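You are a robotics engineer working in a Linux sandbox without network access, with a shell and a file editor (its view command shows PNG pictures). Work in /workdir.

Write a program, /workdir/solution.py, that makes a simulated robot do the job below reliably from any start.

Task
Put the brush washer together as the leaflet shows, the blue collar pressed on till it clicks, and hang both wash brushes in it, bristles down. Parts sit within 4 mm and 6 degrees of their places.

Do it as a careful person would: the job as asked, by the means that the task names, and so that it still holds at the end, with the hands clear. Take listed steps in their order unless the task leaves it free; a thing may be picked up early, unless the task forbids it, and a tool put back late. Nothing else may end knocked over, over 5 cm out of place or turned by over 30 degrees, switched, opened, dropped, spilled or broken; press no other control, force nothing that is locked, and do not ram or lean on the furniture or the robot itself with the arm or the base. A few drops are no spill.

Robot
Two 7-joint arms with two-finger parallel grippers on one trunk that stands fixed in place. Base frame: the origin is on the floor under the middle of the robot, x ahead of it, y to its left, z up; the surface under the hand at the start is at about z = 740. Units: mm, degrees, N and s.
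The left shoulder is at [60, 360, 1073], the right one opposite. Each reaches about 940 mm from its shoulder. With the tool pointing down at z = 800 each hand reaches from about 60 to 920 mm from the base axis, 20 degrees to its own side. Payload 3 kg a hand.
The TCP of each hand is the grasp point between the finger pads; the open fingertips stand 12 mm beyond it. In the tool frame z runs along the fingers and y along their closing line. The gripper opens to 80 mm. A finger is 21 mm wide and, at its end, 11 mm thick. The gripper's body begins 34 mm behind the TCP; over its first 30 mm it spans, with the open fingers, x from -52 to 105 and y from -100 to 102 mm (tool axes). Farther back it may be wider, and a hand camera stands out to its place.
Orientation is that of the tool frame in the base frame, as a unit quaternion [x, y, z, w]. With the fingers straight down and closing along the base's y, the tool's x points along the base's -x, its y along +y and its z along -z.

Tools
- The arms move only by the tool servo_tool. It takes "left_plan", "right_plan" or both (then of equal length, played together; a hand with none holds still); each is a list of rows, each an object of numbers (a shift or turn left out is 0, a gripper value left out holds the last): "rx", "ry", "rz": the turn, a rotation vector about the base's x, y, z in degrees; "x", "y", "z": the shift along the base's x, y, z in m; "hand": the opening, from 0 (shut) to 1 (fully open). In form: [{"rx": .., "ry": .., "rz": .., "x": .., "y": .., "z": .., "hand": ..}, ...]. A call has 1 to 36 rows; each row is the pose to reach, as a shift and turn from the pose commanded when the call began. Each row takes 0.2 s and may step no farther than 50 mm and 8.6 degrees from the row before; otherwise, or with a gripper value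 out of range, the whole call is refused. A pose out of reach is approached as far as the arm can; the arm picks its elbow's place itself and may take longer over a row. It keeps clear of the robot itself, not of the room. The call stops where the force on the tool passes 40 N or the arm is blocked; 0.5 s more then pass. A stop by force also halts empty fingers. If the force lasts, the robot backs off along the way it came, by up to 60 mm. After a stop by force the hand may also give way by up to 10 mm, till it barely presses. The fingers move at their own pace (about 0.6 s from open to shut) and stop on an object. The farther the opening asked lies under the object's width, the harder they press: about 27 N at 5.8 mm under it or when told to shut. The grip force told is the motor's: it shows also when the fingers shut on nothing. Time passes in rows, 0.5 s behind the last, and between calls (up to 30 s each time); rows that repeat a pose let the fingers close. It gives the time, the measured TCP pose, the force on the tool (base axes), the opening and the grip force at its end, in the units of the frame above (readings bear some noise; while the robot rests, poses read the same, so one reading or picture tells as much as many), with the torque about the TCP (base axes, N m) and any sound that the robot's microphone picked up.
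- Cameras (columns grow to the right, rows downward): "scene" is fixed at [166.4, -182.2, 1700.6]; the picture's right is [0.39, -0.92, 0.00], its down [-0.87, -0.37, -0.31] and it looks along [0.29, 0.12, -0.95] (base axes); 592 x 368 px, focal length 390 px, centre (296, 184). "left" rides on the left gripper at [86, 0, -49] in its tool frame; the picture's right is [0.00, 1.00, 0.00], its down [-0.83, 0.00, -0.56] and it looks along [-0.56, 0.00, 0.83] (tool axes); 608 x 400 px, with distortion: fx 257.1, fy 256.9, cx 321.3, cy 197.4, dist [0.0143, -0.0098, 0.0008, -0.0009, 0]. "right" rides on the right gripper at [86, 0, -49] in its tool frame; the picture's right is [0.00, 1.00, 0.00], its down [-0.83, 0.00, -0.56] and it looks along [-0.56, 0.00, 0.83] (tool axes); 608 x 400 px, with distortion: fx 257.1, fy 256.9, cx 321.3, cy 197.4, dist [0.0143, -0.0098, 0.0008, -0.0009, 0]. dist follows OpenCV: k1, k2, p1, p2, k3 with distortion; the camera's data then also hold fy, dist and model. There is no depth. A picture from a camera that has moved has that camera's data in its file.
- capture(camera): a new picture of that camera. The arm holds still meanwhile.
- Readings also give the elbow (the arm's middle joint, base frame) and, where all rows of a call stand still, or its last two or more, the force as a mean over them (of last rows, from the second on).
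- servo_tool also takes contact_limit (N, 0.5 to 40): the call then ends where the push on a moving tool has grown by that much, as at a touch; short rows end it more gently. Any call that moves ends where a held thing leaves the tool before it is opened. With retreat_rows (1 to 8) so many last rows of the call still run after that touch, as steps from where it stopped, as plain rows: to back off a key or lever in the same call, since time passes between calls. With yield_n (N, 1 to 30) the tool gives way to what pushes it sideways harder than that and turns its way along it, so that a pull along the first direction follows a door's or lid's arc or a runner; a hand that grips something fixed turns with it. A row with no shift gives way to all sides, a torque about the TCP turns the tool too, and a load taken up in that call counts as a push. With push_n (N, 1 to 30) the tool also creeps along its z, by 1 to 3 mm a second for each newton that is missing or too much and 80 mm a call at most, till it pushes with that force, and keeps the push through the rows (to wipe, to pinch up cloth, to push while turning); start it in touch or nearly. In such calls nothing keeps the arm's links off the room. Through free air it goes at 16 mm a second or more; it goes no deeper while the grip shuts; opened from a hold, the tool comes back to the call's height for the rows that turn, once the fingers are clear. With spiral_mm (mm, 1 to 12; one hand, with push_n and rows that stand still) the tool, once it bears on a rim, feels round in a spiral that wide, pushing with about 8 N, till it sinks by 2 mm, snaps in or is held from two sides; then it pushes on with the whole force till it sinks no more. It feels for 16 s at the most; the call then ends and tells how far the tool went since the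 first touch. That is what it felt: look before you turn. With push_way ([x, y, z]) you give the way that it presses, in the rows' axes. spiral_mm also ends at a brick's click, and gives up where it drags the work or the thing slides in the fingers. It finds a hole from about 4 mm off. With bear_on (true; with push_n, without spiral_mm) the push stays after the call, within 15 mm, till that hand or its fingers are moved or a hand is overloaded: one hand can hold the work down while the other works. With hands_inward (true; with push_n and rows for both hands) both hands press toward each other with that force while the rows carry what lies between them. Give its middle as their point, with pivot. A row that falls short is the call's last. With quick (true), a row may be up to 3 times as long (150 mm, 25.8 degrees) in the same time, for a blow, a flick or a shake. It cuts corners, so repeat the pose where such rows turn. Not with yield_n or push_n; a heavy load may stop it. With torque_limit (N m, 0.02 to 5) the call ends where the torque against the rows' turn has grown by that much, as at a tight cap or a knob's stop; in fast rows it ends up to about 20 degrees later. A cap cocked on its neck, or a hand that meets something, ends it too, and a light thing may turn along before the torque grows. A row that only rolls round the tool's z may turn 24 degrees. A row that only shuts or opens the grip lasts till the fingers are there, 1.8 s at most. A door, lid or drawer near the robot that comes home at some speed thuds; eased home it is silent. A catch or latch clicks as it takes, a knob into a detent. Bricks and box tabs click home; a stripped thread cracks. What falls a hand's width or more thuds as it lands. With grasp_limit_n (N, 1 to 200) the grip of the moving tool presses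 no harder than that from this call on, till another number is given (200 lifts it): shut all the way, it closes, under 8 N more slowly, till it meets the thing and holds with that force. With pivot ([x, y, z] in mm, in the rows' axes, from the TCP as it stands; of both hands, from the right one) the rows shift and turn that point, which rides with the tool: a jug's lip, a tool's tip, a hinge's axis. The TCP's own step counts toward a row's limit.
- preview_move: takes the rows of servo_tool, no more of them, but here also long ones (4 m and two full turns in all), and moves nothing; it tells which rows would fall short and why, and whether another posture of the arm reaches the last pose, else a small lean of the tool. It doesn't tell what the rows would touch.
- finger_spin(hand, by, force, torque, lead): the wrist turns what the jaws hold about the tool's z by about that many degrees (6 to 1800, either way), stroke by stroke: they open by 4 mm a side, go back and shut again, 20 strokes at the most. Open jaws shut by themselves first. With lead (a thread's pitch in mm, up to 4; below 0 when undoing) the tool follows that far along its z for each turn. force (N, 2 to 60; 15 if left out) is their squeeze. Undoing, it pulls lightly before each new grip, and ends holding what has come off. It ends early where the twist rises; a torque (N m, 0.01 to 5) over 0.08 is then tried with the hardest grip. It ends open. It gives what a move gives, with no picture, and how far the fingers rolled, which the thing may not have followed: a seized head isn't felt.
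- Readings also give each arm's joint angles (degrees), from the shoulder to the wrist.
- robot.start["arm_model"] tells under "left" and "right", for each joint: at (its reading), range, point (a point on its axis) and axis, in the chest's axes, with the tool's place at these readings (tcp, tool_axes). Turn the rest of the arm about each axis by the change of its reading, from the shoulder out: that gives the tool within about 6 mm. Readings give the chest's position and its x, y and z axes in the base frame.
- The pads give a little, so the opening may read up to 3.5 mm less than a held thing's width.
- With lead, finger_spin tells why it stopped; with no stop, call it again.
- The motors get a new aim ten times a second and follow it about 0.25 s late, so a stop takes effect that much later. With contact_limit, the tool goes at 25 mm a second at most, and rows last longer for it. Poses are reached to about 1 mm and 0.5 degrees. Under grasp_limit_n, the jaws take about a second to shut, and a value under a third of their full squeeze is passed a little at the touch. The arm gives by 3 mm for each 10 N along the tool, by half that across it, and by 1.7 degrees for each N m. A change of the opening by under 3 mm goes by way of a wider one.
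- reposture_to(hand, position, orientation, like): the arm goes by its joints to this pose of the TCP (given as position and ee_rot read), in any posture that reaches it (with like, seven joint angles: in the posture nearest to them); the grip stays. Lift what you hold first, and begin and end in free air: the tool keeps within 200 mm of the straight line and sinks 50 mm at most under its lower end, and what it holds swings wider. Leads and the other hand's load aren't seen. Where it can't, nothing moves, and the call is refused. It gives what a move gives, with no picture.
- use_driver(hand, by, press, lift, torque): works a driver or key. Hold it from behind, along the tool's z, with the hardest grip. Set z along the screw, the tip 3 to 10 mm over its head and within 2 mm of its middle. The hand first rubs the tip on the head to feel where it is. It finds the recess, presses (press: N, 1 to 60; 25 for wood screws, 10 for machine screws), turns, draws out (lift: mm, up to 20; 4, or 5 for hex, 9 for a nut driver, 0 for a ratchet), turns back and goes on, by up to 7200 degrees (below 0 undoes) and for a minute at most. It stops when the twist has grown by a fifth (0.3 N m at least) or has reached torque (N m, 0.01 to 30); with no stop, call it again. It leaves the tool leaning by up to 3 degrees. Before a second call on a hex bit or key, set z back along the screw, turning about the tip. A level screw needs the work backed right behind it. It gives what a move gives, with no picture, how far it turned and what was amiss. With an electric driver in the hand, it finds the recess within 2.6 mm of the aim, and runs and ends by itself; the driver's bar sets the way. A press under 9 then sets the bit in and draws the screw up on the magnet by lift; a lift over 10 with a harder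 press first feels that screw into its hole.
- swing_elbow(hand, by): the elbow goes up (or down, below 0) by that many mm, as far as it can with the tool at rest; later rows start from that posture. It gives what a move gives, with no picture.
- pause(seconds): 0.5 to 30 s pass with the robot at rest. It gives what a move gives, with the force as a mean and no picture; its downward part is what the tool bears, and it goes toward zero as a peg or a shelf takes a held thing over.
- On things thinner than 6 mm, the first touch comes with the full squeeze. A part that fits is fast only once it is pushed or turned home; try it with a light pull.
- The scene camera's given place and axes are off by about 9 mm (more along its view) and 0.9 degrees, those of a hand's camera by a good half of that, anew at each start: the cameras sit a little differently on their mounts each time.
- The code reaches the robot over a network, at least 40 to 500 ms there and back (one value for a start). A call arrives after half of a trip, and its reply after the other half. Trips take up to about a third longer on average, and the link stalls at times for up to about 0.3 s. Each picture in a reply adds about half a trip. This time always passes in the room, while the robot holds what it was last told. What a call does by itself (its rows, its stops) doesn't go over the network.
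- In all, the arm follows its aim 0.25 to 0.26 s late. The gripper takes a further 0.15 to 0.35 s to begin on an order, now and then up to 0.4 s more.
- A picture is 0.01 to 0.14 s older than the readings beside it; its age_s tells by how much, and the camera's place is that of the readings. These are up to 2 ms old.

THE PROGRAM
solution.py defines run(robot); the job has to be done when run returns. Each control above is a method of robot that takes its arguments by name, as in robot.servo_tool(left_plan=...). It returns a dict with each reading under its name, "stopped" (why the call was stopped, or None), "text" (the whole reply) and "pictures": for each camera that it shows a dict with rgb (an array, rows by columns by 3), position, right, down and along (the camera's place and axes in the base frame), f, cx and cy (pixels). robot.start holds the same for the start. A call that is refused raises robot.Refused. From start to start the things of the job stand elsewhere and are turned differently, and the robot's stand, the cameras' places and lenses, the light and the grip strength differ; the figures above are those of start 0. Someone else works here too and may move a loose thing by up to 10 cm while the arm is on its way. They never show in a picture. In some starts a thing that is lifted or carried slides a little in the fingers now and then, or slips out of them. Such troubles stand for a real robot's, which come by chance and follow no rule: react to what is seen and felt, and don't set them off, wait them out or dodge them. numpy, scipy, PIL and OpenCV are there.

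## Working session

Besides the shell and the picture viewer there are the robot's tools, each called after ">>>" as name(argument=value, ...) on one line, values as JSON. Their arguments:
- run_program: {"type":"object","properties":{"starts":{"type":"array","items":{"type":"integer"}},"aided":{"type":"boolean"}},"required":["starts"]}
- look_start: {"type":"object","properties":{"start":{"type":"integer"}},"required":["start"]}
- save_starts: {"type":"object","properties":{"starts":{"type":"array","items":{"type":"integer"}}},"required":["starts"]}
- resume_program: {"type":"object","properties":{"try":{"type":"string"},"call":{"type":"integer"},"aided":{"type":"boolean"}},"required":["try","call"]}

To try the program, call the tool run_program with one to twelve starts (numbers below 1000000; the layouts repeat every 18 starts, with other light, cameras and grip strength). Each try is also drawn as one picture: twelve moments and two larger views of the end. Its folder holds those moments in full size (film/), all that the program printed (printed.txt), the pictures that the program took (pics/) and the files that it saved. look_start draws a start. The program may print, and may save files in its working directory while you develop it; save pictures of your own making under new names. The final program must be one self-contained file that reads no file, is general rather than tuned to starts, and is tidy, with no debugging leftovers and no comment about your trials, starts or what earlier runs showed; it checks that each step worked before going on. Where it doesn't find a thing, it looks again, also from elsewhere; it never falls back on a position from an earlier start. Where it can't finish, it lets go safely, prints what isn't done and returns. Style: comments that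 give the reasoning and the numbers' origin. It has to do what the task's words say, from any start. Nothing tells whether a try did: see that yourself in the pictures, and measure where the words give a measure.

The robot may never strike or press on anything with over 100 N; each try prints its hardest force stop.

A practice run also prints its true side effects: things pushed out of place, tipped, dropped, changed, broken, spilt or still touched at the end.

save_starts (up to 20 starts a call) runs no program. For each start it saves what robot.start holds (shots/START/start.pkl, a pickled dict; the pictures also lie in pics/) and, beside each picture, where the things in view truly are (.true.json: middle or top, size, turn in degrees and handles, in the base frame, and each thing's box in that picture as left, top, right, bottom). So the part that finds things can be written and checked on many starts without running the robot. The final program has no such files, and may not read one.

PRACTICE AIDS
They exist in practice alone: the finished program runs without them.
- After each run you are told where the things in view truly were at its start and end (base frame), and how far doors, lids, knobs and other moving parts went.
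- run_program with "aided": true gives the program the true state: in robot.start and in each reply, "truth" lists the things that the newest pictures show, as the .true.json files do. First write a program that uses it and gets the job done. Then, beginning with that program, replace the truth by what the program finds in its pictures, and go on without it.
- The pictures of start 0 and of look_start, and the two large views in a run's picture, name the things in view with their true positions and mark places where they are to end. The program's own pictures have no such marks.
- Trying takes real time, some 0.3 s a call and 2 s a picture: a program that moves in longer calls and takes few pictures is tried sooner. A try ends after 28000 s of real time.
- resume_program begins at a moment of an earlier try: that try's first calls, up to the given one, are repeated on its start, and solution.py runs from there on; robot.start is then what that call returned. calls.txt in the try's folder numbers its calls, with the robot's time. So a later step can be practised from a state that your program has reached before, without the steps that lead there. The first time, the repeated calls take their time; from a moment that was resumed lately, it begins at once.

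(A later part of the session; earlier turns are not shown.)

>>> run_program(starts=[54,55,56,57,58,59,60,61,62,63,64,65])

```text
start 54: the program ran to its end; ended at 954 s after 333 calls; force stops 0; side effects: none; picture: runs/031_start54/film.png
truly, at the start (base frame, mm): washer pot middle [480.0, -82.0, 789.0], turned 158.0 degrees; scrub sieve middle [403.0, 193.0, 783.0], turned -23.0 degrees; square post middle [595.0, -62.0, 764.0], turned 101.0 degrees; brush hanger middle [627.0, -254.0, 764.0], turned -46.0 degrees; green wash brush middle [435.0, -262.0, 765.0], turned -90.0 degrees; yellow wash brush middle [435.0, -197.0, 765.0], turned -90.0 degrees; splash collar middle [566.0, 155.0, 763.0], turned -107.0 degrees; brush washer board middle [485.0, -66.0, 753.0], turned -90.0 degrees
truly, at the end (base frame, mm): washer pot middle [480.0, -82.0, 789.0], turned 158.0 degrees; scrub sieve middle [490.0, -87.0, 805.0], turned -17.0 degrees; square post middle [434.0, -64.0, 830.0], turned 158.0 degrees; brush hanger middle [550.0, -230.0, 759.0], turned -58.0 degrees; green wash brush middle [435.0, -262.0, 765.0], turned -90.0 degrees; yellow wash brush middle [459.0, -156.0, 760.0], turned 40.0 degrees; splash collar middle [490.0, -86.0, 832.0], turned 91.0 degrees
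collar: the collar has slipped out of the fingers
collar: the collar is not where it was
collar: the collar has slipped out of the fingers
collar: the collar is not to be made out in the fingers
post: the post has slipped out of the fingers
hanger: the hanger has slipped out of the fingers
hanger: the fingers did not close on the hanger as they should
hanger: the fingers did not close on the hanger as they should
hanger: the fingers did not close on the hanger as they should
hanger: the fingers did not close on the hanger as they should
hanger: the fingers did not close on the hanger as they should
hanger: the fingers did not close on the hanger as they should
hanger: the fingers did not close on the hanger as they should
Not done: hanger, yellow, green, last look.
calls 334 pictures 125 real 1794 cpu 317

start 55: the program ran to its end; ended at 330 s after 115 calls; force stops 0; side effects: none; picture: runs/031_start55/film.png
truly, at the start (base frame, mm): washer pot middle [659.0, 124.0, 789.0], turned 92.0 degrees; scrub sieve middle [612.0, 327.0, 789.0], turned 94.0 degrees; square post middle [765.0, 95.0, 764.0], turned -94.0 degrees; brush hanger middle [539.0, 13.0, 764.0], turned 168.0 degrees; green wash brush middle [606.0, -106.0, 765.0], turned -90.0 degrees; yellow wash brush middle [606.0, -41.0, 765.0], turned -90.0 degrees; splash collar middle [794.0, 318.0, 761.0], turned -34.0 degrees; brush washer board middle [655.0, 90.0, 753.0], turned -90.0 degrees
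truly, at the end (base frame, mm): washer pot middle [659.0, 124.0, 789.0], turned 92.0 degrees; scrub sieve middle [660.0, 112.0, 805.0], turned 36.0 degrees; square post middle [765.0, 95.0, 764.0], turned -90.0 degrees; brush hanger middle [539.0, 13.0, 764.0], turned 168.0 degrees; green wash brush middle [606.0, -106.0, 765.0], turned -90.0 degrees; yellow wash brush middle [605.0, -40.0, 765.0], turned -90.0 degrees; splash collar middle [618.0, 12.0, 763.0], turned 94.0 degrees
collar: the collar has slipped out of the fingers
collar: the collar is not to be made out in the fingers
collar: the collar is not to be made out in the fingers
collar: the collar is not to be made out in the fingers
collar: the collar is not to be made out in the fingers
collar: the collar is not to be made out in the fingers
collar: the collar is not to be made out in the fingers
collar: the collar is not to be made out in the fingers
Not done: collar, post, hanger, yellow, green, last look.
calls 116 pictures 44 real 776 cpu 114

start 56: the program ran to its end; ended at 525 s after 177 calls; force stops 0; side effects: none; picture: runs/031_start56/film.png
truly, at the start (base frame, mm): washer pot middle [435.0, -13.0, 789.0], turned -30.0 degrees; scrub sieve middle [479.0, 200.0, 793.0], turned 123.0 degrees; square post middle [660.0, 5.0, 764.0], turned -13.0 degrees; brush hanger middle [504.0, -287.0, 759.0], turned -73.0 degrees; green wash brush middle [504.0, -199.0, 765.0], turned -89.0 degrees; yellow wash brush middle [503.0, -134.0, 765.0], turned -89.0 degrees; splash collar middle [642.0, 255.0, 761.0], turned 132.0 degrees; brush washer board middle [550.0, -2.0, 753.0], turned -89.0 degrees; brush washer leaflet middle [870.0, 84.0, 873.0], turned -99.0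 degrees
truly, at the end (base frame, mm): washer pot middle [435.0, -13.0, 789.0], turned -30.0 degrees; scrub sieve middle [424.0, -7.0, 805.0], turned 71.0 degrees; square post middle [608.0, 153.0, 756.0], turned -10.0 degrees; brush hanger middle [504.0, -287.0, 759.0], turned -73.0 degrees; green wash brush middle [504.0, -199.0, 765.0], turned -89.0 degrees; yellow wash brush middle [503.0, -134.0, 765.0], turned -89.0 degrees; splash collar middle [425.0, -7.0, 832.0], turned 72.0 degrees
collar: the collar has slipped out of the fingers
post: the post has slipped out of the fingers
post: the post is not to be made out in the fingers
post: the post is not to be made out in the fingers
post: the post is not to be made out in the fingers
post: the post is not to be made out in the fingers
post: the post is not to be made out in the fingers
post: the post is not to be made out in the fingers
post: the post is not to be made out in the fingers
Not done: post, hanger, yellow, green, last look.
calls 178 pictures 65 real 1111 cpu 172

start 57: the program ran to its end; ended at 1155 s after 378 calls; force stops 0; side effects: none; picture: runs/031_start57/film.png
truly, at the start (base frame, mm): washer pot middle [657.0, 103.0, 789.0], turned 98.0 degrees; scrub sieve middle [493.0, 206.0, 789.0], turned -163.0 degrees; square post middle [764.0, 120.0, 764.0], turned 101.0 degrees; brush hanger middle [605.0, -189.0, 753.0], turned -28.0 degrees; green wash brush middle [601.0, -78.0, 765.0], turned -91.0 degrees; yellow wash brush middle [603.0, -13.0, 765.0], turned -91.0 degrees; splash collar middle [789.0, 361.0, 760.0], turned -77.0 degrees; brush washer board middle [654.0, 117.0, 753.0], turned -91.0 degrees
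truly, at the end (base frame, mm): washer pot middle [657.0, 103.0, 789.0], turned 98.0 degrees; scrub sieve middle [658.0, 91.0, 805.0], turned 74.0 degrees; square post middle [650.0, 152.0, 831.0], turned -172.0 degrees; brush hanger middle [656.0, 111.0, 886.0], turned 98.0 degrees; green wash brush middle [661.0, 74.0, 878.0], turned 113.0 degrees; yellow wash brush middle [657.0, 108.0, 879.0], turned -122.0 degrees; splash collar middle [659.0, 92.0, 832.0], turned -102.0 degrees
collar: the collar is not where it was
collar: the collar has slipped out of the fingers
post: the post is not where it was
post: the post has slipped out of the fingers
post: the post has slipped out of the fingers
hanger: the hanger has slipped out of the fingers
hanger: the fingers did not close on the hanger as they should
hanger: the fingers did not close on the hanger as they should
hanger: the fingers did not close on the hanger as they should
hanger: the left arm has no clear way
hanger: the fingers did not close on the hanger as they should
The brush washer is put together, with both brushes in it.
calls 379 pictures 146 real 2263 cpu 496

start 58: the program ran to its end; ended at 1759 s after 358 calls; force stops 0; side effects: none; picture: runs/031_start58/film.png
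truly, at the start (base frame, mm): washer pot middle [474.0, 87.0, 789.0], turned -17.0 degrees; scrub sieve middle [440.0, 278.0, 789.0], turned -33.0 degrees; square post middle [706.0, 83.0, 764.0], turned -6.0 degrees; brush hanger middle [723.0, -56.0, 764.0], turned 138.0 degrees; green wash brush middle [538.0, -110.0, 765.0], turned -93.0 degrees; yellow wash brush middle [541.0, -45.0, 765.0], turned -93.0 degrees; splash collar middle [701.0, 303.0, 763.0], turned -156.0 degrees; brush washer board middle [596.0, 83.0, 753.0], turned -93.0 degrees; brush washer leaflet middle [916.0, -17.0, 873.0], turned -97.0 degrees
truly, at the end (base frame, mm): washer pot middle [474.0, 87.0, 789.0], turned -17.0 degrees; scrub sieve middle [464.0, 90.0, 805.0], turned -11.0 degrees; square post middle [706.0, 83.0, 764.0], turned 1.0 degrees; brush hanger middle [723.0, -56.0, 764.0], turned 138.0 degrees; green wash brush middle [538.0, -110.0, 765.0], turned -93.0 degrees; yellow wash brush middle [541.0, -45.0, 765.0], turned -93.0 degrees; splash collar middle [480.0, 93.0, 837.0], turned 177.0 degrees
collar: the collar has slipped out of the fingers
collar: the collar is not where it was
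collar: the collar is not where it was
collar: the collar is not where it was
collar: the collar is not where it was
collar: the collar is not where it was
collar: the collar is not where it was
collar: the collar is not where it was
Not done: collar, post, hanger, yellow, green, last look.
calls 359 pictures 147 real 3135 cpu 1067

start 59: the program ran to its end; ended at 876 s after 270 calls; force stops 0; side effects: none; picture: runs/031_start59/film.png
truly, at the start (base frame, mm): washer pot middle [521.0, 91.0, 789.0], turned -66.0 degrees; scrub sieve middle [419.0, 306.0, 785.0], turned -149.0 degrees; square post middle [701.0, 83.0, 764.0], turned -10.0 degrees; brush hanger middle [793.0, 27.0, 753.0], turned -86.0 degrees; green wash brush middle [541.0, -117.0, 765.0], turned -90.0 degrees; yellow wash brush middle [542.0, -52.0, 765.0], turned -90.0 degrees; splash collar middle [703.0, 332.0, 761.0], turned 65.0 degrees; brush washer board middle [591.0, 78.0, 753.0], turned -90.0 degrees
truly, at the end (base frame, mm): washer pot middle [521.0, 91.0, 789.0], turned -66.0 degrees; scrub sieve middle [515.0, 102.0, 805.0], turned -166.0 degrees; square post middle [541.0, 46.0, 830.0], turned -66.0 degrees; brush hanger middle [597.0, 100.0, 768.0], turned -117.0 degrees; green wash brush middle [541.0, -117.0, 765.0], turned -90.0 degrees; yellow wash brush middle [542.0, -52.0, 765.0], turned -90.0 degrees; splash collar middle [516.0, 101.0, 832.0], turned 76.0 degrees
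collar: the collar has slipped out of the fingers
post: the post has slipped out of the fingers
hanger: the hanger has slipped out of the fingers
hanger: the left arm has no clear way
hanger: the left arm has no clear way
hanger: the left arm has no clear way
hanger: the left arm has no clear way
hanger: the left arm has no clear way
hanger: the left arm has no clear way
hanger: the left arm has no clear way
Not done: hanger, yellow, green, last look.
calls 271 pictures 112 real 2078 cpu 502

start 60: the program ran to its end; ended at 773 s after 287 calls; force stops 0; side effects: none; picture: runs/031_start60/film.png
truly, at the start (base frame, mm): washer pot middle [561.0, 23.0, 789.0], turned 12.0 degrees; scrub sieve middle [569.0, 201.0, 793.0], turned 66.0 degrees; square post middle [765.0, -5.0, 764.0], turned -19.0 degrees; brush hanger middle [578.0, -301.0, 753.0], turned 49.0 degrees; green wash brush middle [606.0, -205.0, 765.0], turned -90.0 degrees; yellow wash brush middle [606.0, -140.0, 765.0], turned -90.0 degrees; splash collar middle [783.0, 214.0, 762.0], turned 104.0 degrees; brush washer board middle [655.0, -10.0, 753.0], turned -90.0 degrees
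truly, at the end (base frame, mm): washer pot middle [561.0, 21.0, 789.0], turned 12.0 degrees; scrub sieve middle [551.0, 20.0, 805.0], turned 31.0 degrees; square post middle [609.0, 31.0, 831.0], turned 102.0 degrees; brush hanger middle [569.0, 23.0, 886.0], turned 12.0 degrees; green wash brush middle [533.0, 15.0, 878.0], turned 55.0 degrees; yellow wash brush middle [567.0, 22.0, 879.0], turned -3.0 degrees; splash collar middle [550.0, 19.0, 832.0], turned 86.0 degrees
sieve: the sieve has slipped out of the fingers
collar: the collar has slipped out of the fingers
collar: the collar has slipped out of the fingers
hanger: the hanger has slipped out of the fingers
The brush washer is put together, with both brushes in it.
calls 288 pictures 114 real 1467 cpu 207

start 61: the program ran to its end; ended at 1618 s after 362 calls; force stops 0; side effects: bw post on the floor; picture: runs/031_start61/film.png
truly, at the start (base frame, mm): washer pot middle [419.0, 100.0, 789.0], turned -166.0 degrees; scrub sieve middle [463.0, 384.0, 785.0], turned 133.0 degrees; square post middle [656.0, 134.0, 764.0], turned 7.0 degrees; brush hanger middle [722.0, -60.0, 753.0], turned -92.0 degrees; green wash brush middle [494.0, -65.0, 765.0], turned -91.0 degrees; yellow wash brush middle [495.0, 0.0, 765.0], turned -91.0 degrees; splash collar middle [590.0, 345.0, 763.0], turned -113.0 degrees; brush washer board middle [546.0, 130.0, 753.0], turned -91.0 degrees; brush washer leaflet middle [862.0, 228.0, 873.0], turned -90.0 degrees
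truly, at the end (base frame, mm): washer pot middle [419.0, 100.0, 789.0], turned -166.0 degrees; scrub sieve middle [430.0, 102.0, 805.0], turned 57.0 degrees; square post middle [193.0, 366.0, 5.0], turned -94.0 degrees; brush hanger middle [722.0, -60.0, 753.0], turned -92.0 degrees; green wash brush middle [494.0, -65.0, 765.0], turned -91.0 degrees; yellow wash brush middle [495.0, 0.0, 765.0], turned -91.0 degrees; splash collar middle [430.0, 103.0, 832.0], turned 141.0 degrees
collar: the collar has slipped out of the fingers
collar: the collar is not where it was
post: the post has slipped out of the fingers
post: the post is not to be found
post: the right arm has no clear way
post: the post is not to be found
Not done: post, hanger, yellow, green, last look.
calls 363 pictures 152 real 3079 cpu 964

start 62: the program ran to its end; ended at 868 s after 334 calls; force stops 0; side effects: none; picture: runs/031_start62/film.png
truly, at the start (base frame, mm): washer pot middle [501.0, 44.0, 789.0], turned -75.0 degrees; scrub sieve middle [326.0, -33.0, 785.0], turned -16.0 degrees; square post middle [615.0, 30.0, 764.0], turned -65.0 degrees; brush hanger middle [678.0, 89.0, 762.0], turned 127.0 degrees; green wash brush middle [460.0, -175.0, 765.0], turned -89.0 degrees; yellow wash brush middle [459.0, -110.0, 765.0], turned -89.0 degrees; splash collar middle [425.0, 246.0, 763.0], turned -127.0 degrees; brush washer board middle [505.0, 22.0, 753.0], turned -89.0 degrees; brush washer leaflet middle [851.0, 80.0, 873.0], turned -91.0 degrees
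truly, at the end (base frame, mm): washer pot middle [501.0, 44.0, 789.0], turned -75.0 degrees; scrub sieve middle [499.0, 55.0, 805.0], turned -59.0 degrees; square post middle [513.0, -3.0, 831.0], turned 15.0 degrees; brush hanger middle [503.0, 36.0, 886.0], turned -75.0 degrees; green wash brush middle [493.0, 72.0, 878.0], turned -38.0 degrees; yellow wash brush middle [502.0, 40.0, 879.0], turned -29.0 degrees; splash collar middle [498.0, 55.0, 832.0], turned 66.0 degrees
collar: the collar has slipped out of the fingers
post: the post has slipped out of the fingers
hanger: the hanger has slipped out of the fingers
The brush washer is put together, with both brushes in it.
calls 335 pictures 135 real 1790 cpu 297

start 63: the program ran to its end; ended at 859 s after 274 calls; force stops 0; side effects: none; picture: runs/031_start63/film.png
truly, at the start (base frame, mm): washer pot middle [463.0, 98.0, 789.0], turned -101.0 degrees; scrub sieve middle [417.0, 266.0, 793.0], turned 145.0 degrees; square post middle [662.0, 68.0, 764.0], turned -20.0 degrees; brush hanger middle [597.0, 83.0, 764.0], turned 43.0 degrees; green wash brush middle [500.0, -131.0, 765.0], turned -91.0 degrees; yellow wash brush middle [501.0, -66.0, 765.0], turned -91.0 degrees; splash collar middle [621.0, 309.0, 763.0], turned 50.0 degrees; brush washer board middle [552.0, 64.0, 753.0], turned -91.0 degrees; brush washer leaflet middle [871.0, 30.0, 873.0], turned -84.0 degrees
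truly, at the end (base frame, mm): washer pot middle [463.0, 98.0, 789.0], turned -101.0 degrees; scrub sieve middle [463.0, 110.0, 805.0], turned 143.0 degrees; square post middle [453.0, 50.0, 831.0], turned -11.0 degrees; brush hanger middle [461.0, 90.0, 886.0], turned -101.0 degrees; green wash brush middle [468.0, 127.0, 878.0], turned -51.0 degrees; yellow wash brush middle [462.0, 94.0, 879.0], turned -53.0 degrees; splash collar middle [465.0, 110.0, 832.0], turned -49.0 degrees
collar: the collar has slipped out of the fingers
post: the post has slipped out of the fingers
hanger: the hanger has slipped out of the fingers
The brush washer is put together, with both brushes in it.
calls 275 pictures 111 real 1558 cpu 226

start 64: the program ran to its end; ended at 738 s after 259 calls; force stops 0; side effects: none; picture: runs/031_start64/film.png
truly, at the start (base frame, mm): washer pot middle [573.0, 64.0, 789.0], turned -7.0 degrees; scrub sieve middle [533.0, 221.0, 793.0], turned 135.0 degrees; square post middle [701.0, 33.0, 764.0], turned -48.0 degrees; brush hanger middle [735.0, -98.0, 764.0], turned -134.0 degrees; green wash brush middle [549.0, -173.0, 765.0], turned -88.0 degrees; yellow wash brush middle [546.0, -108.0, 765.0], turned -88.0 degrees; splash collar middle [693.0, 225.0, 763.0], turned 18.0 degrees; brush washer board middle [591.0, 24.0, 753.0], turned -88.0 degrees
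truly, at the end (base frame, mm): washer pot middle [573.0, 64.0, 789.0], turned -7.0 degrees; scrub sieve middle [563.0, 66.0, 805.0], turned 105.0 degrees; square post middle [622.0, 58.0, 831.0], turned 83.0 degrees; brush hanger middle [581.0, 62.0, 886.0], turned -7.0 degrees; green wash brush middle [543.0, 67.0, 878.0], turned 78.0 degrees; yellow wash brush middle [578.0, 63.0, 879.0], turned 9.0 degrees; splash collar middle [561.0, 65.0, 832.0], turned -145.0 degrees
collar: the collar has slipped out of the fingers
hanger: the hanger has slipped out of the fingers
The brush washer is put together, with both brushes in it.
calls 260 pictures 101 real 1534 cpu 245

start 65: the program ran to its end; ended at 777 s after 289 calls; force stops 0; side effects: none; picture: runs/031_start65/film.png
truly, at the start (base frame, mm): washer pot middle [569.0, -43.0, 789.0], turned 85.0 degrees; scrub sieve middle [400.0, 134.0, 789.0], turned -42.0 degrees; square post middle [663.0, -6.0, 764.0], turned 120.0 degrees; brush hanger middle [661.0, -262.0, 762.0], turned -36.0 degrees; green wash brush middle [497.0, -201.0, 765.0], turned -92.0 degrees; yellow wash brush middle [499.0, -136.0, 765.0], turned -92.0 degrees; splash collar middle [677.0, 240.0, 761.0], turned -25.0 degrees; brush washer board middle [553.0, -8.0, 753.0], turned -92.0 degrees
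truly, at the end (base frame, mm): washer pot middle [570.0, -42.0, 789.0], turned 84.0 degrees; scrub sieve middle [570.0, -53.0, 805.0], turned -70.0 degrees; square post middle [574.0, 6.0, 831.0], turned -6.0 degrees; brush hanger middle [570.0, -34.0, 886.0], turned 84.0 degrees; green wash brush middle [566.0, -71.0, 878.0], turned 174.0 degrees; yellow wash brush middle [570.0, -37.0, 879.0], turned -144.0 degrees; splash collar middle [568.0, -54.0, 832.0], turned -63.0 degrees
collar: the collar has slipped out of the fingers
post: the post has slipped out of the fingers
hanger: the hanger has slipped out of the fingers
The brush washer is put together, with both brushes in it.
calls 290 pictures 113 real 1700 cpu 294
```

```bash
cd /workdir && ls && ls dev src && wc -l src/* && cat dev/build.sh
```

```text
__pycache__
dev
pics
runs
shots
solution.py
src
start0
dev:
D_pot.json
a.log
b.log
brief.sh
build.sh
crop.py
e1.py
e10.py
e11.py
e2.py
e3.py
e4.py
e5.py
e6.py
e7.py
e8.py
e9.py
ed.py
fake.py
hands.py
hv.py
l.log
lg.py
lib0.py
logwrap.py
m.py
meas.py
meas_b.py
meas_f.py
meas_l.py
meas_pot.py
mont.py
mont0.png
mont1.png
nz.py
o1.txt
o2.txt
off.py
pic.py
picks_post.pkl
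picks_yellow.pkl
rel.py
s.pkl
s2.pkl
sp.py
src_bak5
src_bak6
st.py
t1.py
t10.py
t11.py
t12.py
t13.py
t14.py
t15.py
t16.py
t17.py
t18.py
t19.py
t2.py
t20.py
t21.py
t22.py
t23.py
t24.py
t25.py
t26.py
t27.py
t28.py
t29.py
t3.py
t30.py
t31.py
t32.py
t33.py
t34.py
t35.py
t4.py
t5.py
t6.py
t7.py
t8.py
t9.py
v.png
v1.png
v2.png
views.pkl
w.png
x_arm.py
x_drop.py
x_flip.py
x_late.py
x_one.py
x_phys.py
x_stop.py
x_survey.py
x_touch.py
x_wedge.py

src:
a_geom.py
b_parts.py
c_fit.py
d_find.py
e_chain.py
f_room.py
g_plan.py
h_job.py
   210 src/a_geom.py
    64 src/b_parts.py
   202 src/c_fit.py
   234 src/d_find.py
   128 src/e_chain.py
   296 src/f_room.py
   238 src/g_plan.py
   610 src/h_job.py
  1982 total
#!/bin/bash
# build.sh            -> development build (records calls)
# build.sh final      -> clean build
# build.sh x file.py  -> experiment: library + file
cd /workdir
if [ "$1" = final ]; then cat src/*.py | grep -v '# DEV$' > solution.py
elif [ "$1" = x ]; then cat src/*.py "$2" dev/logwrap.py > solution.py
elif [ "$1" = resume ]; then cat src/*.py dev/logwrap.py $3 > solution.py; python -c "print('_STATE = _pk.loads(%r)' % open('$2','rb').read())" >> solution.py
else cat src/*.py dev/logwrap.py > solution.py; fi
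python -m py_compile solution.py && wc -l solution.py
```

```bash
cd /workdir && cat src/h_job.py
```

```text
# ------------------------------------------------- keeping track of the things

class Eyes:
    """Finds the things with the hand cameras and keeps their poses up to date."""

    def __init__(self, robot):
        self.room = Room()
        self.things, self.doubted = self.room.things, self.room.doubted
        self.arms = left, right = Arm(robot, 'left', self.room), Arm(robot, 'right', self.room)
        left.other, right.other = right, left
        self.surveyed = False
        self.fitted = []        # the parts that are in their places

    def unfit(self, name):
        """Notes that a part may have left its place, and with it what it bears."""
        self.doubted.add(name)
        self.fitted.remove(name)
        for borne in [part for part in self.fitted if BEARER[part] == name]:
            self.unfit(borne)

    def others(self, name):
        return [thing for thing in self.things.values() if thing.name != name]

    def gaze(self, arm, target, toward, dip, distance):
        """A picture of a point from about this side, or from as near to that as the arm can get."""
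        options = list(itertools.product((0, 20, -20, 45, -45, 80, -80), (0, 12, -12), (0, 50, 110)))
        goals = [viewpoint(target, toward + a, dip + b, distance + c) for a, b, c in options]
        costs = [abs(a) / 15 + abs(b) / 10 + c / 60 for a, b, c in options]
        if apart(arm.other.T, goals[0])[0] < 420:
            arm.make_room()
        arm.go(goals, costs, margin=30, opening=80)
        return arm.look()

    def look_round(self, spot, sides):
        """Pictures of a spot from several sides, each a bearing, a dip and a distance, by an empty hand."""
        arm = min((arm for arm in self.arms if not arm.load), key=lambda arm: -arm.side * spot[1])
        views = []
        for side in sides:
            try:
                views.append(self.gaze(arm, spot, *side))
            except NoWay:
                continue
        return views

    def survey(self):
        """Finds board, leaflet and pot, calibrates both hand cameras on them, and then finds the parts."""
        self.things.clear()
        views, level = [], TABLE + BOARD_THICK
        for x, out, z in ((430, 200, 1080), (380, 260, 1120), (520, 170, 1130)):
            for arm in sorted(self.arms, key=lambda arm: arm.side * arm.T[1, 3]):
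                arm.go([shift(x, 30 + arm.side * out, z) @ DOWN], opening=80)
                views.append(arm.look())

            def best(name, area, floor):        # uncalibrated cameras disagree, so each view is searched alone
                return max((find(name, [view], [], area, [floor], count=2) for view in views), key=lambda r: r[1])

            board, board_score = best('board', ((330, -280), (820, 320)), level)
            if board_score > 0.5:
                middle = board.middle[:2]
                leaflet, leaflet_score = best('leaflet', (middle + (160, -220), middle + (340, 220)), TABLE)
                pot, pot_score = best('pot', (middle - (200, 280), middle + (200, 280)), level)
                if min(leaflet_score, pot_score) > 0.45:
                    break
        else:
            raise Setback('the board, the leaflet or the pot is not to be seen')
        pot, board = (lying(thing.name, shift(0, 0, level - thing.T[2, 3]) @ thing.T) for thing in (pot, board))
        self.things.update(pot=pot, board=board, leaflet=leaflet)
        # A mount's error shows only as the hand turns, so the pot is viewed from well apart and at several slants.
        close, above = [], []
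        for arm in self.arms:
            for toward, dip in ((-80, 35), (0, 40), (70, 65)):
                close.append(self.gaze(arm, pot.middle, arm.side * toward, dip, 230))
            above.append(self.gaze(arm, apply(board.T, (10, 170 * arm.side, 0)), 0, 80, 340))
        views = close + views[-2:] + above
        score = calibrate(pot, board, views)
        print('calibrated %.2f' % score, [offset(np.eye(4), a.mount.T) for a in self.arms], pot.T[:3, 3], board.T[:3, 3]) # DEV
        if score < 0.45:
            raise Setback('the pictures of the pot disagree')
        board.T = shift(0, 0, pot.T[2, 3] - board.T[2, 3]) @ board.T        # its rounded rim makes it seem lower
        self.things['leaflet'] = lying('leaflet', leaflet.T)
        refine(self.things['leaflet'], views, [pot], (8, 6, 4, 3, 2, 1.5))
        bench = board.middle[:2] - (230, 480), board.middle[:2] + (300, 480)
        for name in ('collar', 'hanger', 'yellow', 'green', 'sieve', 'post'):      # the plain ones last, by elimination
            if not self.spot(name, views, bench):
                self.doubted.add(name)
        self.surveyed = True

    def spot(self, name, views, area, closer=True):
        """Seeks a loose part in the pictures, and notes it if it is there. A doubtful find gets a closer look."""
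        level = self.things['board'].T[2, 3]
        floors = [level, level - BOARD_THICK] + [level + 8] * (name in ('post', 'yellow', 'green'))     # on its rests
        # Many rims resemble the post, so more places are tried for it, and it must rest on something there.
        strict = {'count': 8, 'possible': self.room.bears} if name == 'post' else {}
        thing, score = find(name, views, self.others(name), area, floors, **strict)
        print('   spot', name, '%.2f' % score, thing and (thing.middle, thing.T[:3, 2])) # DEV
        if closer and 0.3 < score < 0.6:
            views = self.look_round(thing.middle, ((-75, 50, 230), (75, 50, 230), (0, 85, 230))) or views
            return self.spot(name, views, (thing.middle[:2] - 60, thing.middle[:2] + 60), closer=False)
        if score > 0.5:
            self.things[name] = thing
        return score > 0.5

    def move_washer(self, T):
        """Gives the pot this pose, and takes what is in it along."""
        step, self.things['pot'].T = T @ inv(self.things['pot'].T), T
        for name in self.fitted:
            self.things[name].T = step @ self.things[name].T

    def see_washer(self, views, slack=3):
        """Fits the pot anew, and tells how well it is borne out. A view from the side is vague about distance, so
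        unless the pot has plainly moved, what was known of it counts too and the views are brought into line with it."""
        parts, moved, kept = self.room.parts(), self.standing_pot(slack), self.standing_pot(0.5)

        def forget_noise():
            for view in views:
                view.noise.T = view.noise.guess

        forget_noise()
        fit([moved], views, parts, cameras=0)
        moved_score = support(moved, views, parts)
        fit([kept], views, parts, (3, 2, 1.5, 1.5))
        pot, score = kept, support(kept, views, parts)
        if moved_score > score + 0.03:
            pot, score = moved, moved_score
            forget_noise()
        if score > 0.4 or slack > 3:
            self.move_washer(pot.T)
        return score

    def standing_pot(self, slack):
        """The pot to be fitted: it may slide and turn on the board, but neither rise nor tip."""
        return Thing('pot', self.things['pot'].T, (slack, slack, 0.01, 0.001, 0.001, slack))

    def spot_washer(self, views, area):
        """Seeks the pot, with what is in it, in the pictures."""
        before = self.things['pot'].T
        loose = [thing for thing in self.others('pot') if thing.name not in self.fitted]
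        found = []
        for T in [before] + Chart('pot', views, loose, area).scan('pot', LIES['pot'][0], [before[2, 3]], 8):
            self.move_washer(T)
            self.see_washer(views, 10)
            found.append((self.see_washer(views), self.things['pot'].T))
        score, T = max(found, key=lambda row: row[0])
        print('   spot washer %.2f' % score, T[:3, 3]) # DEV
        self.move_washer(T if score > 0.5 else before)
        return score > 0.5

    def view_washer(self):
        """Pictures of the washer from above and from sides where the post stands clear, with the pot fitted to them."""
        pot = self.things['pot'].T
        sides = sorted(bearing(pot[:3, :3] @ heading(off)) for off in (60, -60, 120, -120))
        sides = [(toward, 32, 280) for toward in sides if abs(toward) < 115] + [(0, 60, 280)]
        views = self.look_round(apply(pot, (0, 0, 90)), sides)
        if not views or self.see_washer(views) < 0.4:
            self.doubted.add('pot')
            raise Setback('the pot is not where it was')
        return views

    def spot_on_washer(self, name, views):
        """Seeks a part in its place or caught above it, upright or askew, and notes it if it is there."""
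        home, depth = seat(name, self.things, self.things[name].T), HANDLING[name].depth
        mouth = shift(home[:3, 3] + depth * Z)
        tips = [np.eye(4)] + [turn(heading(way), tip) for tip in (7, 16) for way in range(0, 360, 60)]
        trials = [mouth @ tip @ inv(mouth) @ shift(0, 0, up) @ home for tip in tips for up in np.arange(0, depth + 6, 8)]
        part = Thing(name, home, (8, 8, depth, 15, 15, 15))
        score = polish(part, views, self.room.parts(), trials, 0.6)
        print('   on washer', name, '%.2f' % score, offset(home, part.T)) # DEV
        if score > 0.45:
            self.things[name] = part
        return score > 0.45

    def seek(self, name):
        """Looks for a thing that is not where it was thought to be: round there first, then all over the bench."""
        board, last = self.things['board'].T, self.things.get(name)
        if last and name != 'pot':
            if norm((last.middle - self.things['pot'].middle)[:2]) < 90 and BEARER[name] in ('pot', *self.fitted):
                self.things[name] = Thing(name, seat(name, self.things, last.T))
                views = self.view_washer()
                if self.in_place(name, views) or self.spot_on_washer(name, views):
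                    self.doubted.discard(name)
                    return
            del self.things[name]
        spots = [np.r_[last.middle[:2], TABLE + 20]] if last else []
        spots += [apply(board, (x, y, 0)) for x, y in ((0, 0), (-60, 230), (-60, -230), (150, 230), (150, -230))]
        for spot in spots:
            views = self.look_round(spot, ((-50, 55, 330), (50, 55, 330), (0, 80, 330)))
            area = spot[:2] - 260, spot[:2] + 260
            if views and (self.spot_washer(views, area) if name == 'pot' else self.spot(name, views, area)):
                self.doubted.discard(name)
                return
        raise Missing(f'the {name} is not to be found')

    def still_there(self, thing, view):
        """Fits a part in a new close view, and tells whether it lies where it did."""
        before = thing.T
        thing.expect((2, 2, 0.7, 1.5, 1.5, 2), shift(thing.middle))
        fit([thing], [view], self.others(thing.name), cameras=0)
        score = support(thing, [view], self.others(thing.name))     # seen end on, paint looks pale, so only edges count
        moved = np.linalg.norm(apply(thing.T, SKIN[thing.name]) - apply(before, SKIN[thing.name]), axis=1).max()
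        print('   there', thing.name, '%.2f moved %.1f' % (score, moved), offset(before, thing.T)) # DEV
        return score > 0.4 and moved < 5

    def see_held(self, arm):
        """Measures, with both cameras, how the part lies in the fingers and where its place is."""
        name, views = arm.load, [arm.look(), arm.other.look()]
        # The pads fix a part sideways; between them it may slide and swivel.
        part = self.things[name] = Thing(name, arm.T @ squared(arm.hold), (4, 0.5, 4, 0.5, 8, 0.5), arm.T)
        everything = self.room.parts()
        slides = [(0, 0, 0, 0, swivel, 0) for swivel in (6, 13, 21, 30)]
        slides += [(x, 0, z, 0, 0, 0) for far in (5, 10, 16) for x, z in ((far, 0), (0, far), (far, far), (far, -far))]
        score = polish(part, views, everything, jostled(part, arm.T, slides), 0.6)
        pot_score = self.see_washer(views)
        if pot_score < 0.4:
            self.doubted.add('pot')
            raise Setback('the pot is not where it was')
        if score < 0.4:
            raise Setback(f'the {name} is not to be made out in the fingers')
        pot, bearer = self.standing_pot(0.5), Thing(BEARER[name], self.things[BEARER[name]].T, PLAY)
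        fit([part, pot] + [bearer] * (bearer.name != 'pot'), views, everything, (3, 2, 1.5, 1.5))
        self.move_washer(pot.T)
        if bearer.name != 'pot':
            if support(bearer, views, everything) < 0.35:
                self.unfit(bearer.name)
                raise Setback(f'the {bearer.name} is not in its place')
            self.things[bearer.name] = bearer
        print('   held', name, 'score %.2f pot %.2f' % (score, pot_score), 'slid', offset(arm.T, part.T @ inv(arm.hold)), 'off', offset(seat(name, self.things, part.T), part.T), np.array([support(t, [v], everything) for t in (part, bearer) for v in views])) # DEV
        arm.hold = inv(arm.T) @ part.T

    def seated(self, name):
        """Whether a part, as last seen, sits in its place. The task allows 4 mm and 6 degrees."""
        T = inv(self.things['pot'].T) @ self.things[name].T
        print('   seated', name, apply(T, MIDDLE[name]) - MIDDLE[name] - PLACE[name], 'tilt %.1f' % angle(T[:3, 2], Z)) # DEV
        return norm(apply(T, MIDDLE[name]) - MIDDLE[name] - PLACE[name]) < 3.8 and angle(T[:3, 2], Z) < 5.5

    def in_place(self, name, views):
        """Whether the pictures show a part in its place. Its joint leaves it little play, save upward."""
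        start = seat(name, self.things, self.things[name].T)
        side, tip = {'sieve': (1.5, 1), 'post': (0.2, 0.4)}.get(name, (0.5, 1.2))
        part = Thing(name, start, (side, side, 2, tip, tip, tip), start @ shift(0, 0, HANDLING[name].depth))
        score = refine(part, views, self.room.parts(), (4, 3, 2, 1.5, 1.5))
        print('   in place', name, '%.2f' % score) # DEV
        if score > 0.42:
            self.things[name] = part
        return score > 0.42 and self.seated(name)


# -------------------------------------------------------------------- the job

class Job(Eyes):
    TRIES = 8       # setbacks on one step before it is given up

    def __init__(self, robot):
        super().__init__(robot)
        self.failed_grips = []
        self.setbacks = Counter()
        self.checked = False

    # -- picking

    def pick(self, name):
        """Takes a part so that it can go into the washer. If it lies too awkwardly, it is first brought elsewhere."""
        for detours in range(3):
            thing, (depth, _, fall) = self.things[name], HANDLING[name]
            plan_for = functools.partial(plan_pick, self.room, self.arms, thing, shunned=self.failed_grips)
            if name == 'collar' and thing.T[2, 2] < 0:      # upside down, it need only be lifted, to be handed over
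                plan = plan_for(shift(0, 0, 80) @ likenesses(thing), 0, 0)
            else:
                plan = plan_for(seats(name, self.things), depth, fall)
            awkward = plan is None or (plan[0] > 11 and name != 'collar' and not detours)       # the usual cost is 2 to 8
< truncated lines 272-330 >
...he collar, pinched by its skirt, to the other hand, which takes it by the neck."""
        taker, grip, collar = giver.other, grips('collar')[0], self.things['collar']
        giver.make_room()
        # The hands meet high over the board. Both point downward by 18 degrees, as the pinch leans by twice that.
        spots = apply(self.things['board'].T, [(x, 0, z) for z in (250, 300) for x in (-40, -100, 20)])
        giver.go([frame(3 * heading(-90 * giver.side) - Z, Z, spot) for spot in spots], np.arange(6) / 3)
        collar.T = giver.T @ giver.hold
        tools = np.array(likenesses(collar)) @ grip.tool
        gaps = spacing(carried(hand_balls(80), tools), carried(hand_balls(giver.gap), [giver.T])[0])
        i = taker.go(np.stack([withdrawn(tools, 110), tools], 1), 100 / np.maximum(gaps, 1), opening=80)
        print('   taker gap', gaps[i], gaps.max(), giver.q, taker.q) # DEV
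        collar.T = tools[i] @ grip.hold
        for spread in (5, 2):       # it is looked at from afar, and again between the fingers
            collar.expect((spread,) * 6)
            if refine(collar, [taker.look(), giver.look()], []) < 0.4:
                raise Setback('the collar is not to be made out in the fingers')
            print('   offered', belief(collar, [taker.look()], []), offset(collar.guess, collar.T)) # DEV
            if taker.line(collar.T @ grip.tool, contact_limit=4):
                raise Setback('the hand touched something on its way to the collar')
            giver.check_load()
        taker.grip(0)
        print('   gap', taker.gap, giver.gap, taker.force, giver.force) # DEV
        if not grip.width - 4.5 < taker.gap < grip.width + 3:
            raise Setback('the fingers did not close on the collar as they should')
        taker.load, taker.width, taker.hold = 'collar', grip.width, squared(inv(taker.T) @ collar.T)
        giver.load = None
        giver.grip(14)
        for arm in (giver, taker):
            arm.line(withdrawn(arm.T, 55), contact_limit=10)
        return taker

    def let_go(self, arm):
        """Opens the fingers a little and draws them back. Where the part then lies remains to be seen."""
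        self.doubted.add(arm.load)
        self.things[arm.load].T, arm.load = arm.T @ arm.hold, None
        arm.grip(min(80, arm.width + 12))
        arm.line(withdrawn(arm.T, 50), contact_limit=10)

    def lay_down(self, arm):
        """Puts the held part on a free spot of the board."""
        thing = self.things[arm.load]
        thing.T = arm.T @ arm.hold
        ways, tight = landings(self.room, arm.load, arm.hold, arm.width, free_spots(self.room, thing, arm.T), 10, 6)
        arm.make_room()
        lowest = ways[arm.go(ways, tight, margin=8), 1]
        arm.line(shift(0, 0, -1) @ lowest, contact_limit=4)
        self.let_go(arm)

    # -- placing

    def post_watcher(self, arm, place):
        """Sends the other hand to look from the side at where the part goes in."""
        name = arm.load
        mouth = place[:3, 3] + HANDLING[name].depth * Z
        points = mouth + np.array([(0, 0, 0), (0, 0, 10), (0, 0, -15), (0, 0, 25), (0, 0, 50)])
        links = arm.chain.balls(arm.q)[0]
        blockers = np.vstack([carried(hand_balls(arm.gap), [arm.T, shift(0, 0, -30) @ arm.T]).reshape(-1, 4), links])
        if name == 'post':      # the pot may stand in front of its socket
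            blockers = np.vstack([blockers, [(*apply(self.things['pot'].T, (0, 0, z)), 46) for z in (30, 50)]])
        poses, costs = watch_poses(mouth, points, blockers, np.cross(arm.T[:3, 1], Z))
        # The working hand will go lower yet, and then back; the watcher must stay clear of all that.
        seated = place @ inv(arm.hold)
        swept = carried(hand_balls(80), [arm.T, between(arm.T, seated, 0.5), seated, withdrawn(seated, 55)]).reshape(-1, 4)
        swept = np.vstack([swept[::2], links])
        order = np.argsort(costs)
        poses, costs = np.array(poses)[order], costs[order]
        costs[spacing(carried(hand_balls(80)[::2], poses), swept) < APART + 10 * min(self.setbacks[name], 4)] = np.inf
        try:
            arm.other.go(poses, costs, opening=80)
            print('   watcher', (arm.other.T @ MOUNT)[:3, 3] - mouth, 'jaw', arm.T[:3, 1], arm.other.q) # DEV
        except NoWay:       # the working hand's own camera has to do
            arm.other.park()

    def aim(self, arm, height):
        """The tool's pose for the part to be so high over its place."""
        return shift(0, 0, height) @ seat(arm.load, self.things, arm.T @ arm.hold) @ inv(arm.hold)

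    def height(self, arm):
        return apply(arm.T @ arm.hold, (0, 0, 0))[2] - seat(arm.load, self.things, arm.T @ arm.hold)[2, 3]

    def tell(self, arm, what): # DEV
        print('  ', what, 'h %.1f' % self.height(arm), 'off', offset(self.aim(arm, self.height(arm)) @ arm.hold, arm.T @ arm.hold), 'F', arm.force, 'tq', arm.torque, 'gap', arm.gap, _extra(arm)) # DEV

    def bring(self, arm):
        """Carries the part over its place and measures it there. Tells how far short of its place the hand must stop."""
        name, (depth, _, fall) = arm.load, HANDLING[arm.load]
        for _ in range(3):
            places, planned = seats(name, self.things), arm.hold
            ways, tight = landings(self.room, name, arm.hold, arm.width, places, depth, fall)
            arm.make_room()
            i = arm.go(ways, tight, margin=6)
            self.post_watcher(arm, places[i])
            self.see_held(arm)
            # If it has slid in the fingers, the hand may no longer fit where it was planned to go.
            way, tight = landings(self.room, name, arm.hold, arm.width,
                                  np.array([seat(name, self.things, arm.T @ arm.hold)]), depth, fall)
            if np.isfinite(tight[0]) and apart(planned, arm.hold)[1] < 10:
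                return way[0, 1, 2, 3] - self.aim(arm, 0)[2, 3]
        raise NoWay(f'the {name} does not keep its place in the fingers')

    def align(self, arm):
        """Brings the part to just above where it goes in, correcting by sight."""
        depth = HANDLING[arm.load].depth
        arm.line(self.aim(arm, depth + 7), contact_limit=6)
        for _ in range(3):
            self.see_held(arm)
            goal = self.aim(arm, depth + 3)
            far = norm((goal @ arm.hold - arm.T @ arm.hold)[:2, 3])
            arm.line(goal, contact_limit=6)
            if far < 0.8:       # the arm does not land more exactly than that
                break
        self.tell(arm, 'hover') # DEV

    def insert(self, arm, short):
        """Lowers the part into its place and presses it home, till the cameras show it there."""
        name, (depth, press, _) = arm.load, HANDLING[arm.load]
        on_rim = max(depth * 5 / 8, depth - 12)     # a part that stops higher than this has missed its hole
        for attempt in range(4):
            self.align(arm)
            arm.line(self.aim(arm, short or -3), contact_limit=5)
            self.tell(arm, 'lowered') # DEV
            if self.height(arm) > on_rim:
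                if not attempt:
                    continue
                arm.play([arm.T] * 3, push_n=10, push_way=[0, 0, -1], spiral_mm=2.5 + attempt)
                self.tell(arm, 'spiral') # DEV
                arm.play([shift(0, 0, up) @ arm.T for up in (3, 5, 5)])     # takes back the push
                arm.play(paced([arm.T, shift(0, 0, short - 3 - self.height(arm)) @ arm.T], 10), contact_limit=5)
                self.tell(arm, 'after spiral') # DEV
            unlatched = name == 'collar' and not self.room.latched
            if press and self.height(arm) < on_rim and (self.height(arm) > 1 or unlatched):
                arm.press(press, max(0, self.height(arm)))
                self.tell(arm, 'pressed') # DEV
            if press:       # pressing may have pushed it up between the pads
                self.see_held(arm)
            if norm((self.aim(arm, 0) @ arm.hold - arm.T @ arm.hold)[:2, 3]) < 4:       # else it went down beside the hole
                if name == 'collar':        # pressed right down it has latched, even if the click was missed
                    self.room.latched |= self.height(arm) < 1
                if self.room.latched if name == 'collar' else self.height(arm) < short + 3.5:
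                    return
            arm.line(shift(0, 0, depth + 5 - self.height(arm)) @ arm.T, contact_limit=10)
        raise Setback(f'the {name} does not go in')

    def install(self, name):
        """Fits one part, from wherever it is."""
        if name in self.doubted:
            self.seek(name)
            if self.seated(name):       # it was there already, or has fallen into its place
                self.fitted.append(name)
                return
        for arm in self.arms:
            if arm.load not in (None, name):
                self.lay_down(arm)
        arm = next((arm for arm in self.arms if arm.load), None) or self.pick(name)
        try:
            if name == 'collar' and arm.width < PINCH:
                arm = self.hand_over(arm)
            short = self.bring(arm)
        except NoWay:       # not with this grip
            self.lay_down(arm)
            raise
        _checkpoint(self) # DEV
        self.insert(arm, short if short > 1 else 0)
        self.let_go(arm)
        views = [arm.look(), arm.other.look()]
        self.see_washer(views)
        if not self.in_place(name, views):
            raise Setback(f'the {name} is not seen in its place')
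        self.doubted.discard(name)
        self.fitted.append(name)
        self.failed_grips.clear()

    def click(self):
        """Presses on a collar that lies in its place but is out of its catch, with shut fingertips on its rim."""
        if not self.in_place('collar', self.view_washer()):
            self.unfit('collar')
            raise Setback('the collar is not in its place')
        pot = self.things['pot'].T
        arm = sorted(self.arms, key=lambda arm: -arm.side * pot[1, 3])[self.setbacks['click'] % 2]
        arm.make_room()
        arm.grip(0)
        spots = np.array(list(itertools.product(range(0, 360, 30), (0, 15, 30), (0, 90, 180, 270))))
        # The fingertips start 8 mm over the flange, and the hand may lean outward to clear the hanger.
        tools = np.array([pot @ turn(Z, side) @ shift(44, 0, COLLAR_SEAT + 20) @ turn(Y, lean) @ turn(Z, spin)
                          @ withdrawn(DOWN, 12) for side, lean, spin in spots])
        ways = np.stack([withdrawn(tools, 40), tools, shift(0, 0, -8) @ tools], 1)
        free = self.room.clearance(carried(hand_balls(0), ways.reshape(-1, 4, 4)), skip=['collar']).reshape(-1, 3).min(1)
        cost = np.where(free > 4, spots[:, 1] / 15, np.inf)
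        for _ in range(2):
            i = arm.go(ways, cost, margin=8)
            arm.line(tools[i], contact_limit=5)
            arm.press(HANDLING['collar'].press / 2, 8)
            arm.line(ways[i, 0], contact_limit=10)
            if self.room.latched:
                return
            cost += 5 * np.cos(np.radians(spots[:, 0] - spots[i, 0]))
        self.room.latched = True        # pressed down on both sides it has latched, even if the click was missed

    def last_look(self):
        """Checks the whole washer once more."""
        for arm in self.arms:
            arm.make_room()
        views = self.view_washer()
        amiss = [name for name in ORDER[1:] if not self.in_place(name, views)]      # the collar shuts the sieve in
        for name in amiss[::-1]:
            self.unfit(name)
        if amiss:
            raise Setback(f'not seen in place: {", ".join(amiss)}')
        self.checked = True

    # -- going on after a setback

    def back_off(self):
        """Takes the hands out from among the things, the way they came in."""
        for arm in sorted(self.arms, key=lambda arm: bool(arm.load)):       # an empty one may be in the other's way
            if arm.load:
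                near = norm((self.aim(arm, 0) - arm.T)[:2, 3]) < 30
                rise = HANDLING[arm.load].depth + 35 - self.height(arm) if near else 25 - arm.clearance(arm.q)[0]
                if rise > 5:
                    arm.line(shift(0, 0, rise) @ arm.T, contact_limit=15)
                continue
            if THINNEST < arm.gap < 70 and arm.squeeze > 5:
                arm.grip(min(80, arm.gap + 14))
            if self.room.clearance(carried(arm.tool_balls(), [arm.T]))[0] < 25:
                arm.line(withdrawn(arm.T, 55), contact_limit=15)

    def undone(self):
        """The steps that are left, in their order."""
        return (['survey'] * (not self.surveyed) + ['click'] * ('collar' in self.fitted and not self.room.latched)
                + [name for name in ORDER if name not in self.fitted] + ['last look'] * (not self.checked))

    def do(self):
        """Takes the next step till none is left, or till one has failed too often."""
        stumbled = False
        while (steps := self.undone()) and self.setbacks[steps[0]] < self.TRIES:
            step = steps[0]
            try:
                if stumbled:
                    self.back_off()
                _checkpoint(self) # DEV
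                if step == 'survey':
                    self.survey()
                    continue
                if 'pot' in self.doubted:
                    self.seek('pot')
                {'click': self.click, 'last look': self.last_look}.get(step, functools.partial(self.install, step))()
                stumbled = False
            except (Setback, ValueError) as setback:        # the latter where pictures give the sums nothing to go on
                if not isinstance(setback, Setback): print(_tb.format_exc()) # DEV
                print(f'{step}: {setback}')
                _setback(self) # DEV
                self.setbacks[step] += 3 if isinstance(setback, Missing) else 1     # more searching shows nothing new
                stumbled = True

    def leave(self):
        """Puts down what is still held and takes both hands clear, as far as that can be done."""
        for action in (self.back_off, *(functools.partial(self.clear_hand, arm) for arm in 2 * self.arms)):
            try:
                action()
            except Setback as setback:
                print(setback)

    def clear_hand(self, arm):
        if arm.load:
            try:
                self.lay_down(arm)
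            except NoWay:       # then it goes straight down, till it rests on whatever is there
                arm.line(shift(0, 0, TABLE - part_balls(arm.load, arm.T @ arm.hold)[:, 2].min()) @ arm.T, contact_limit=4)
                self.let_go(arm)
        arm.park()


def run(robot):
    job = Job(robot)
    _restore(job) # DEV
    try:
        job.do()
    finally:
        job.leave()
    undone = job.undone()
    print(f'Not done: {", ".join(undone)}.' if undone else 'The brush washer is put together, with both brushes in it.')
```

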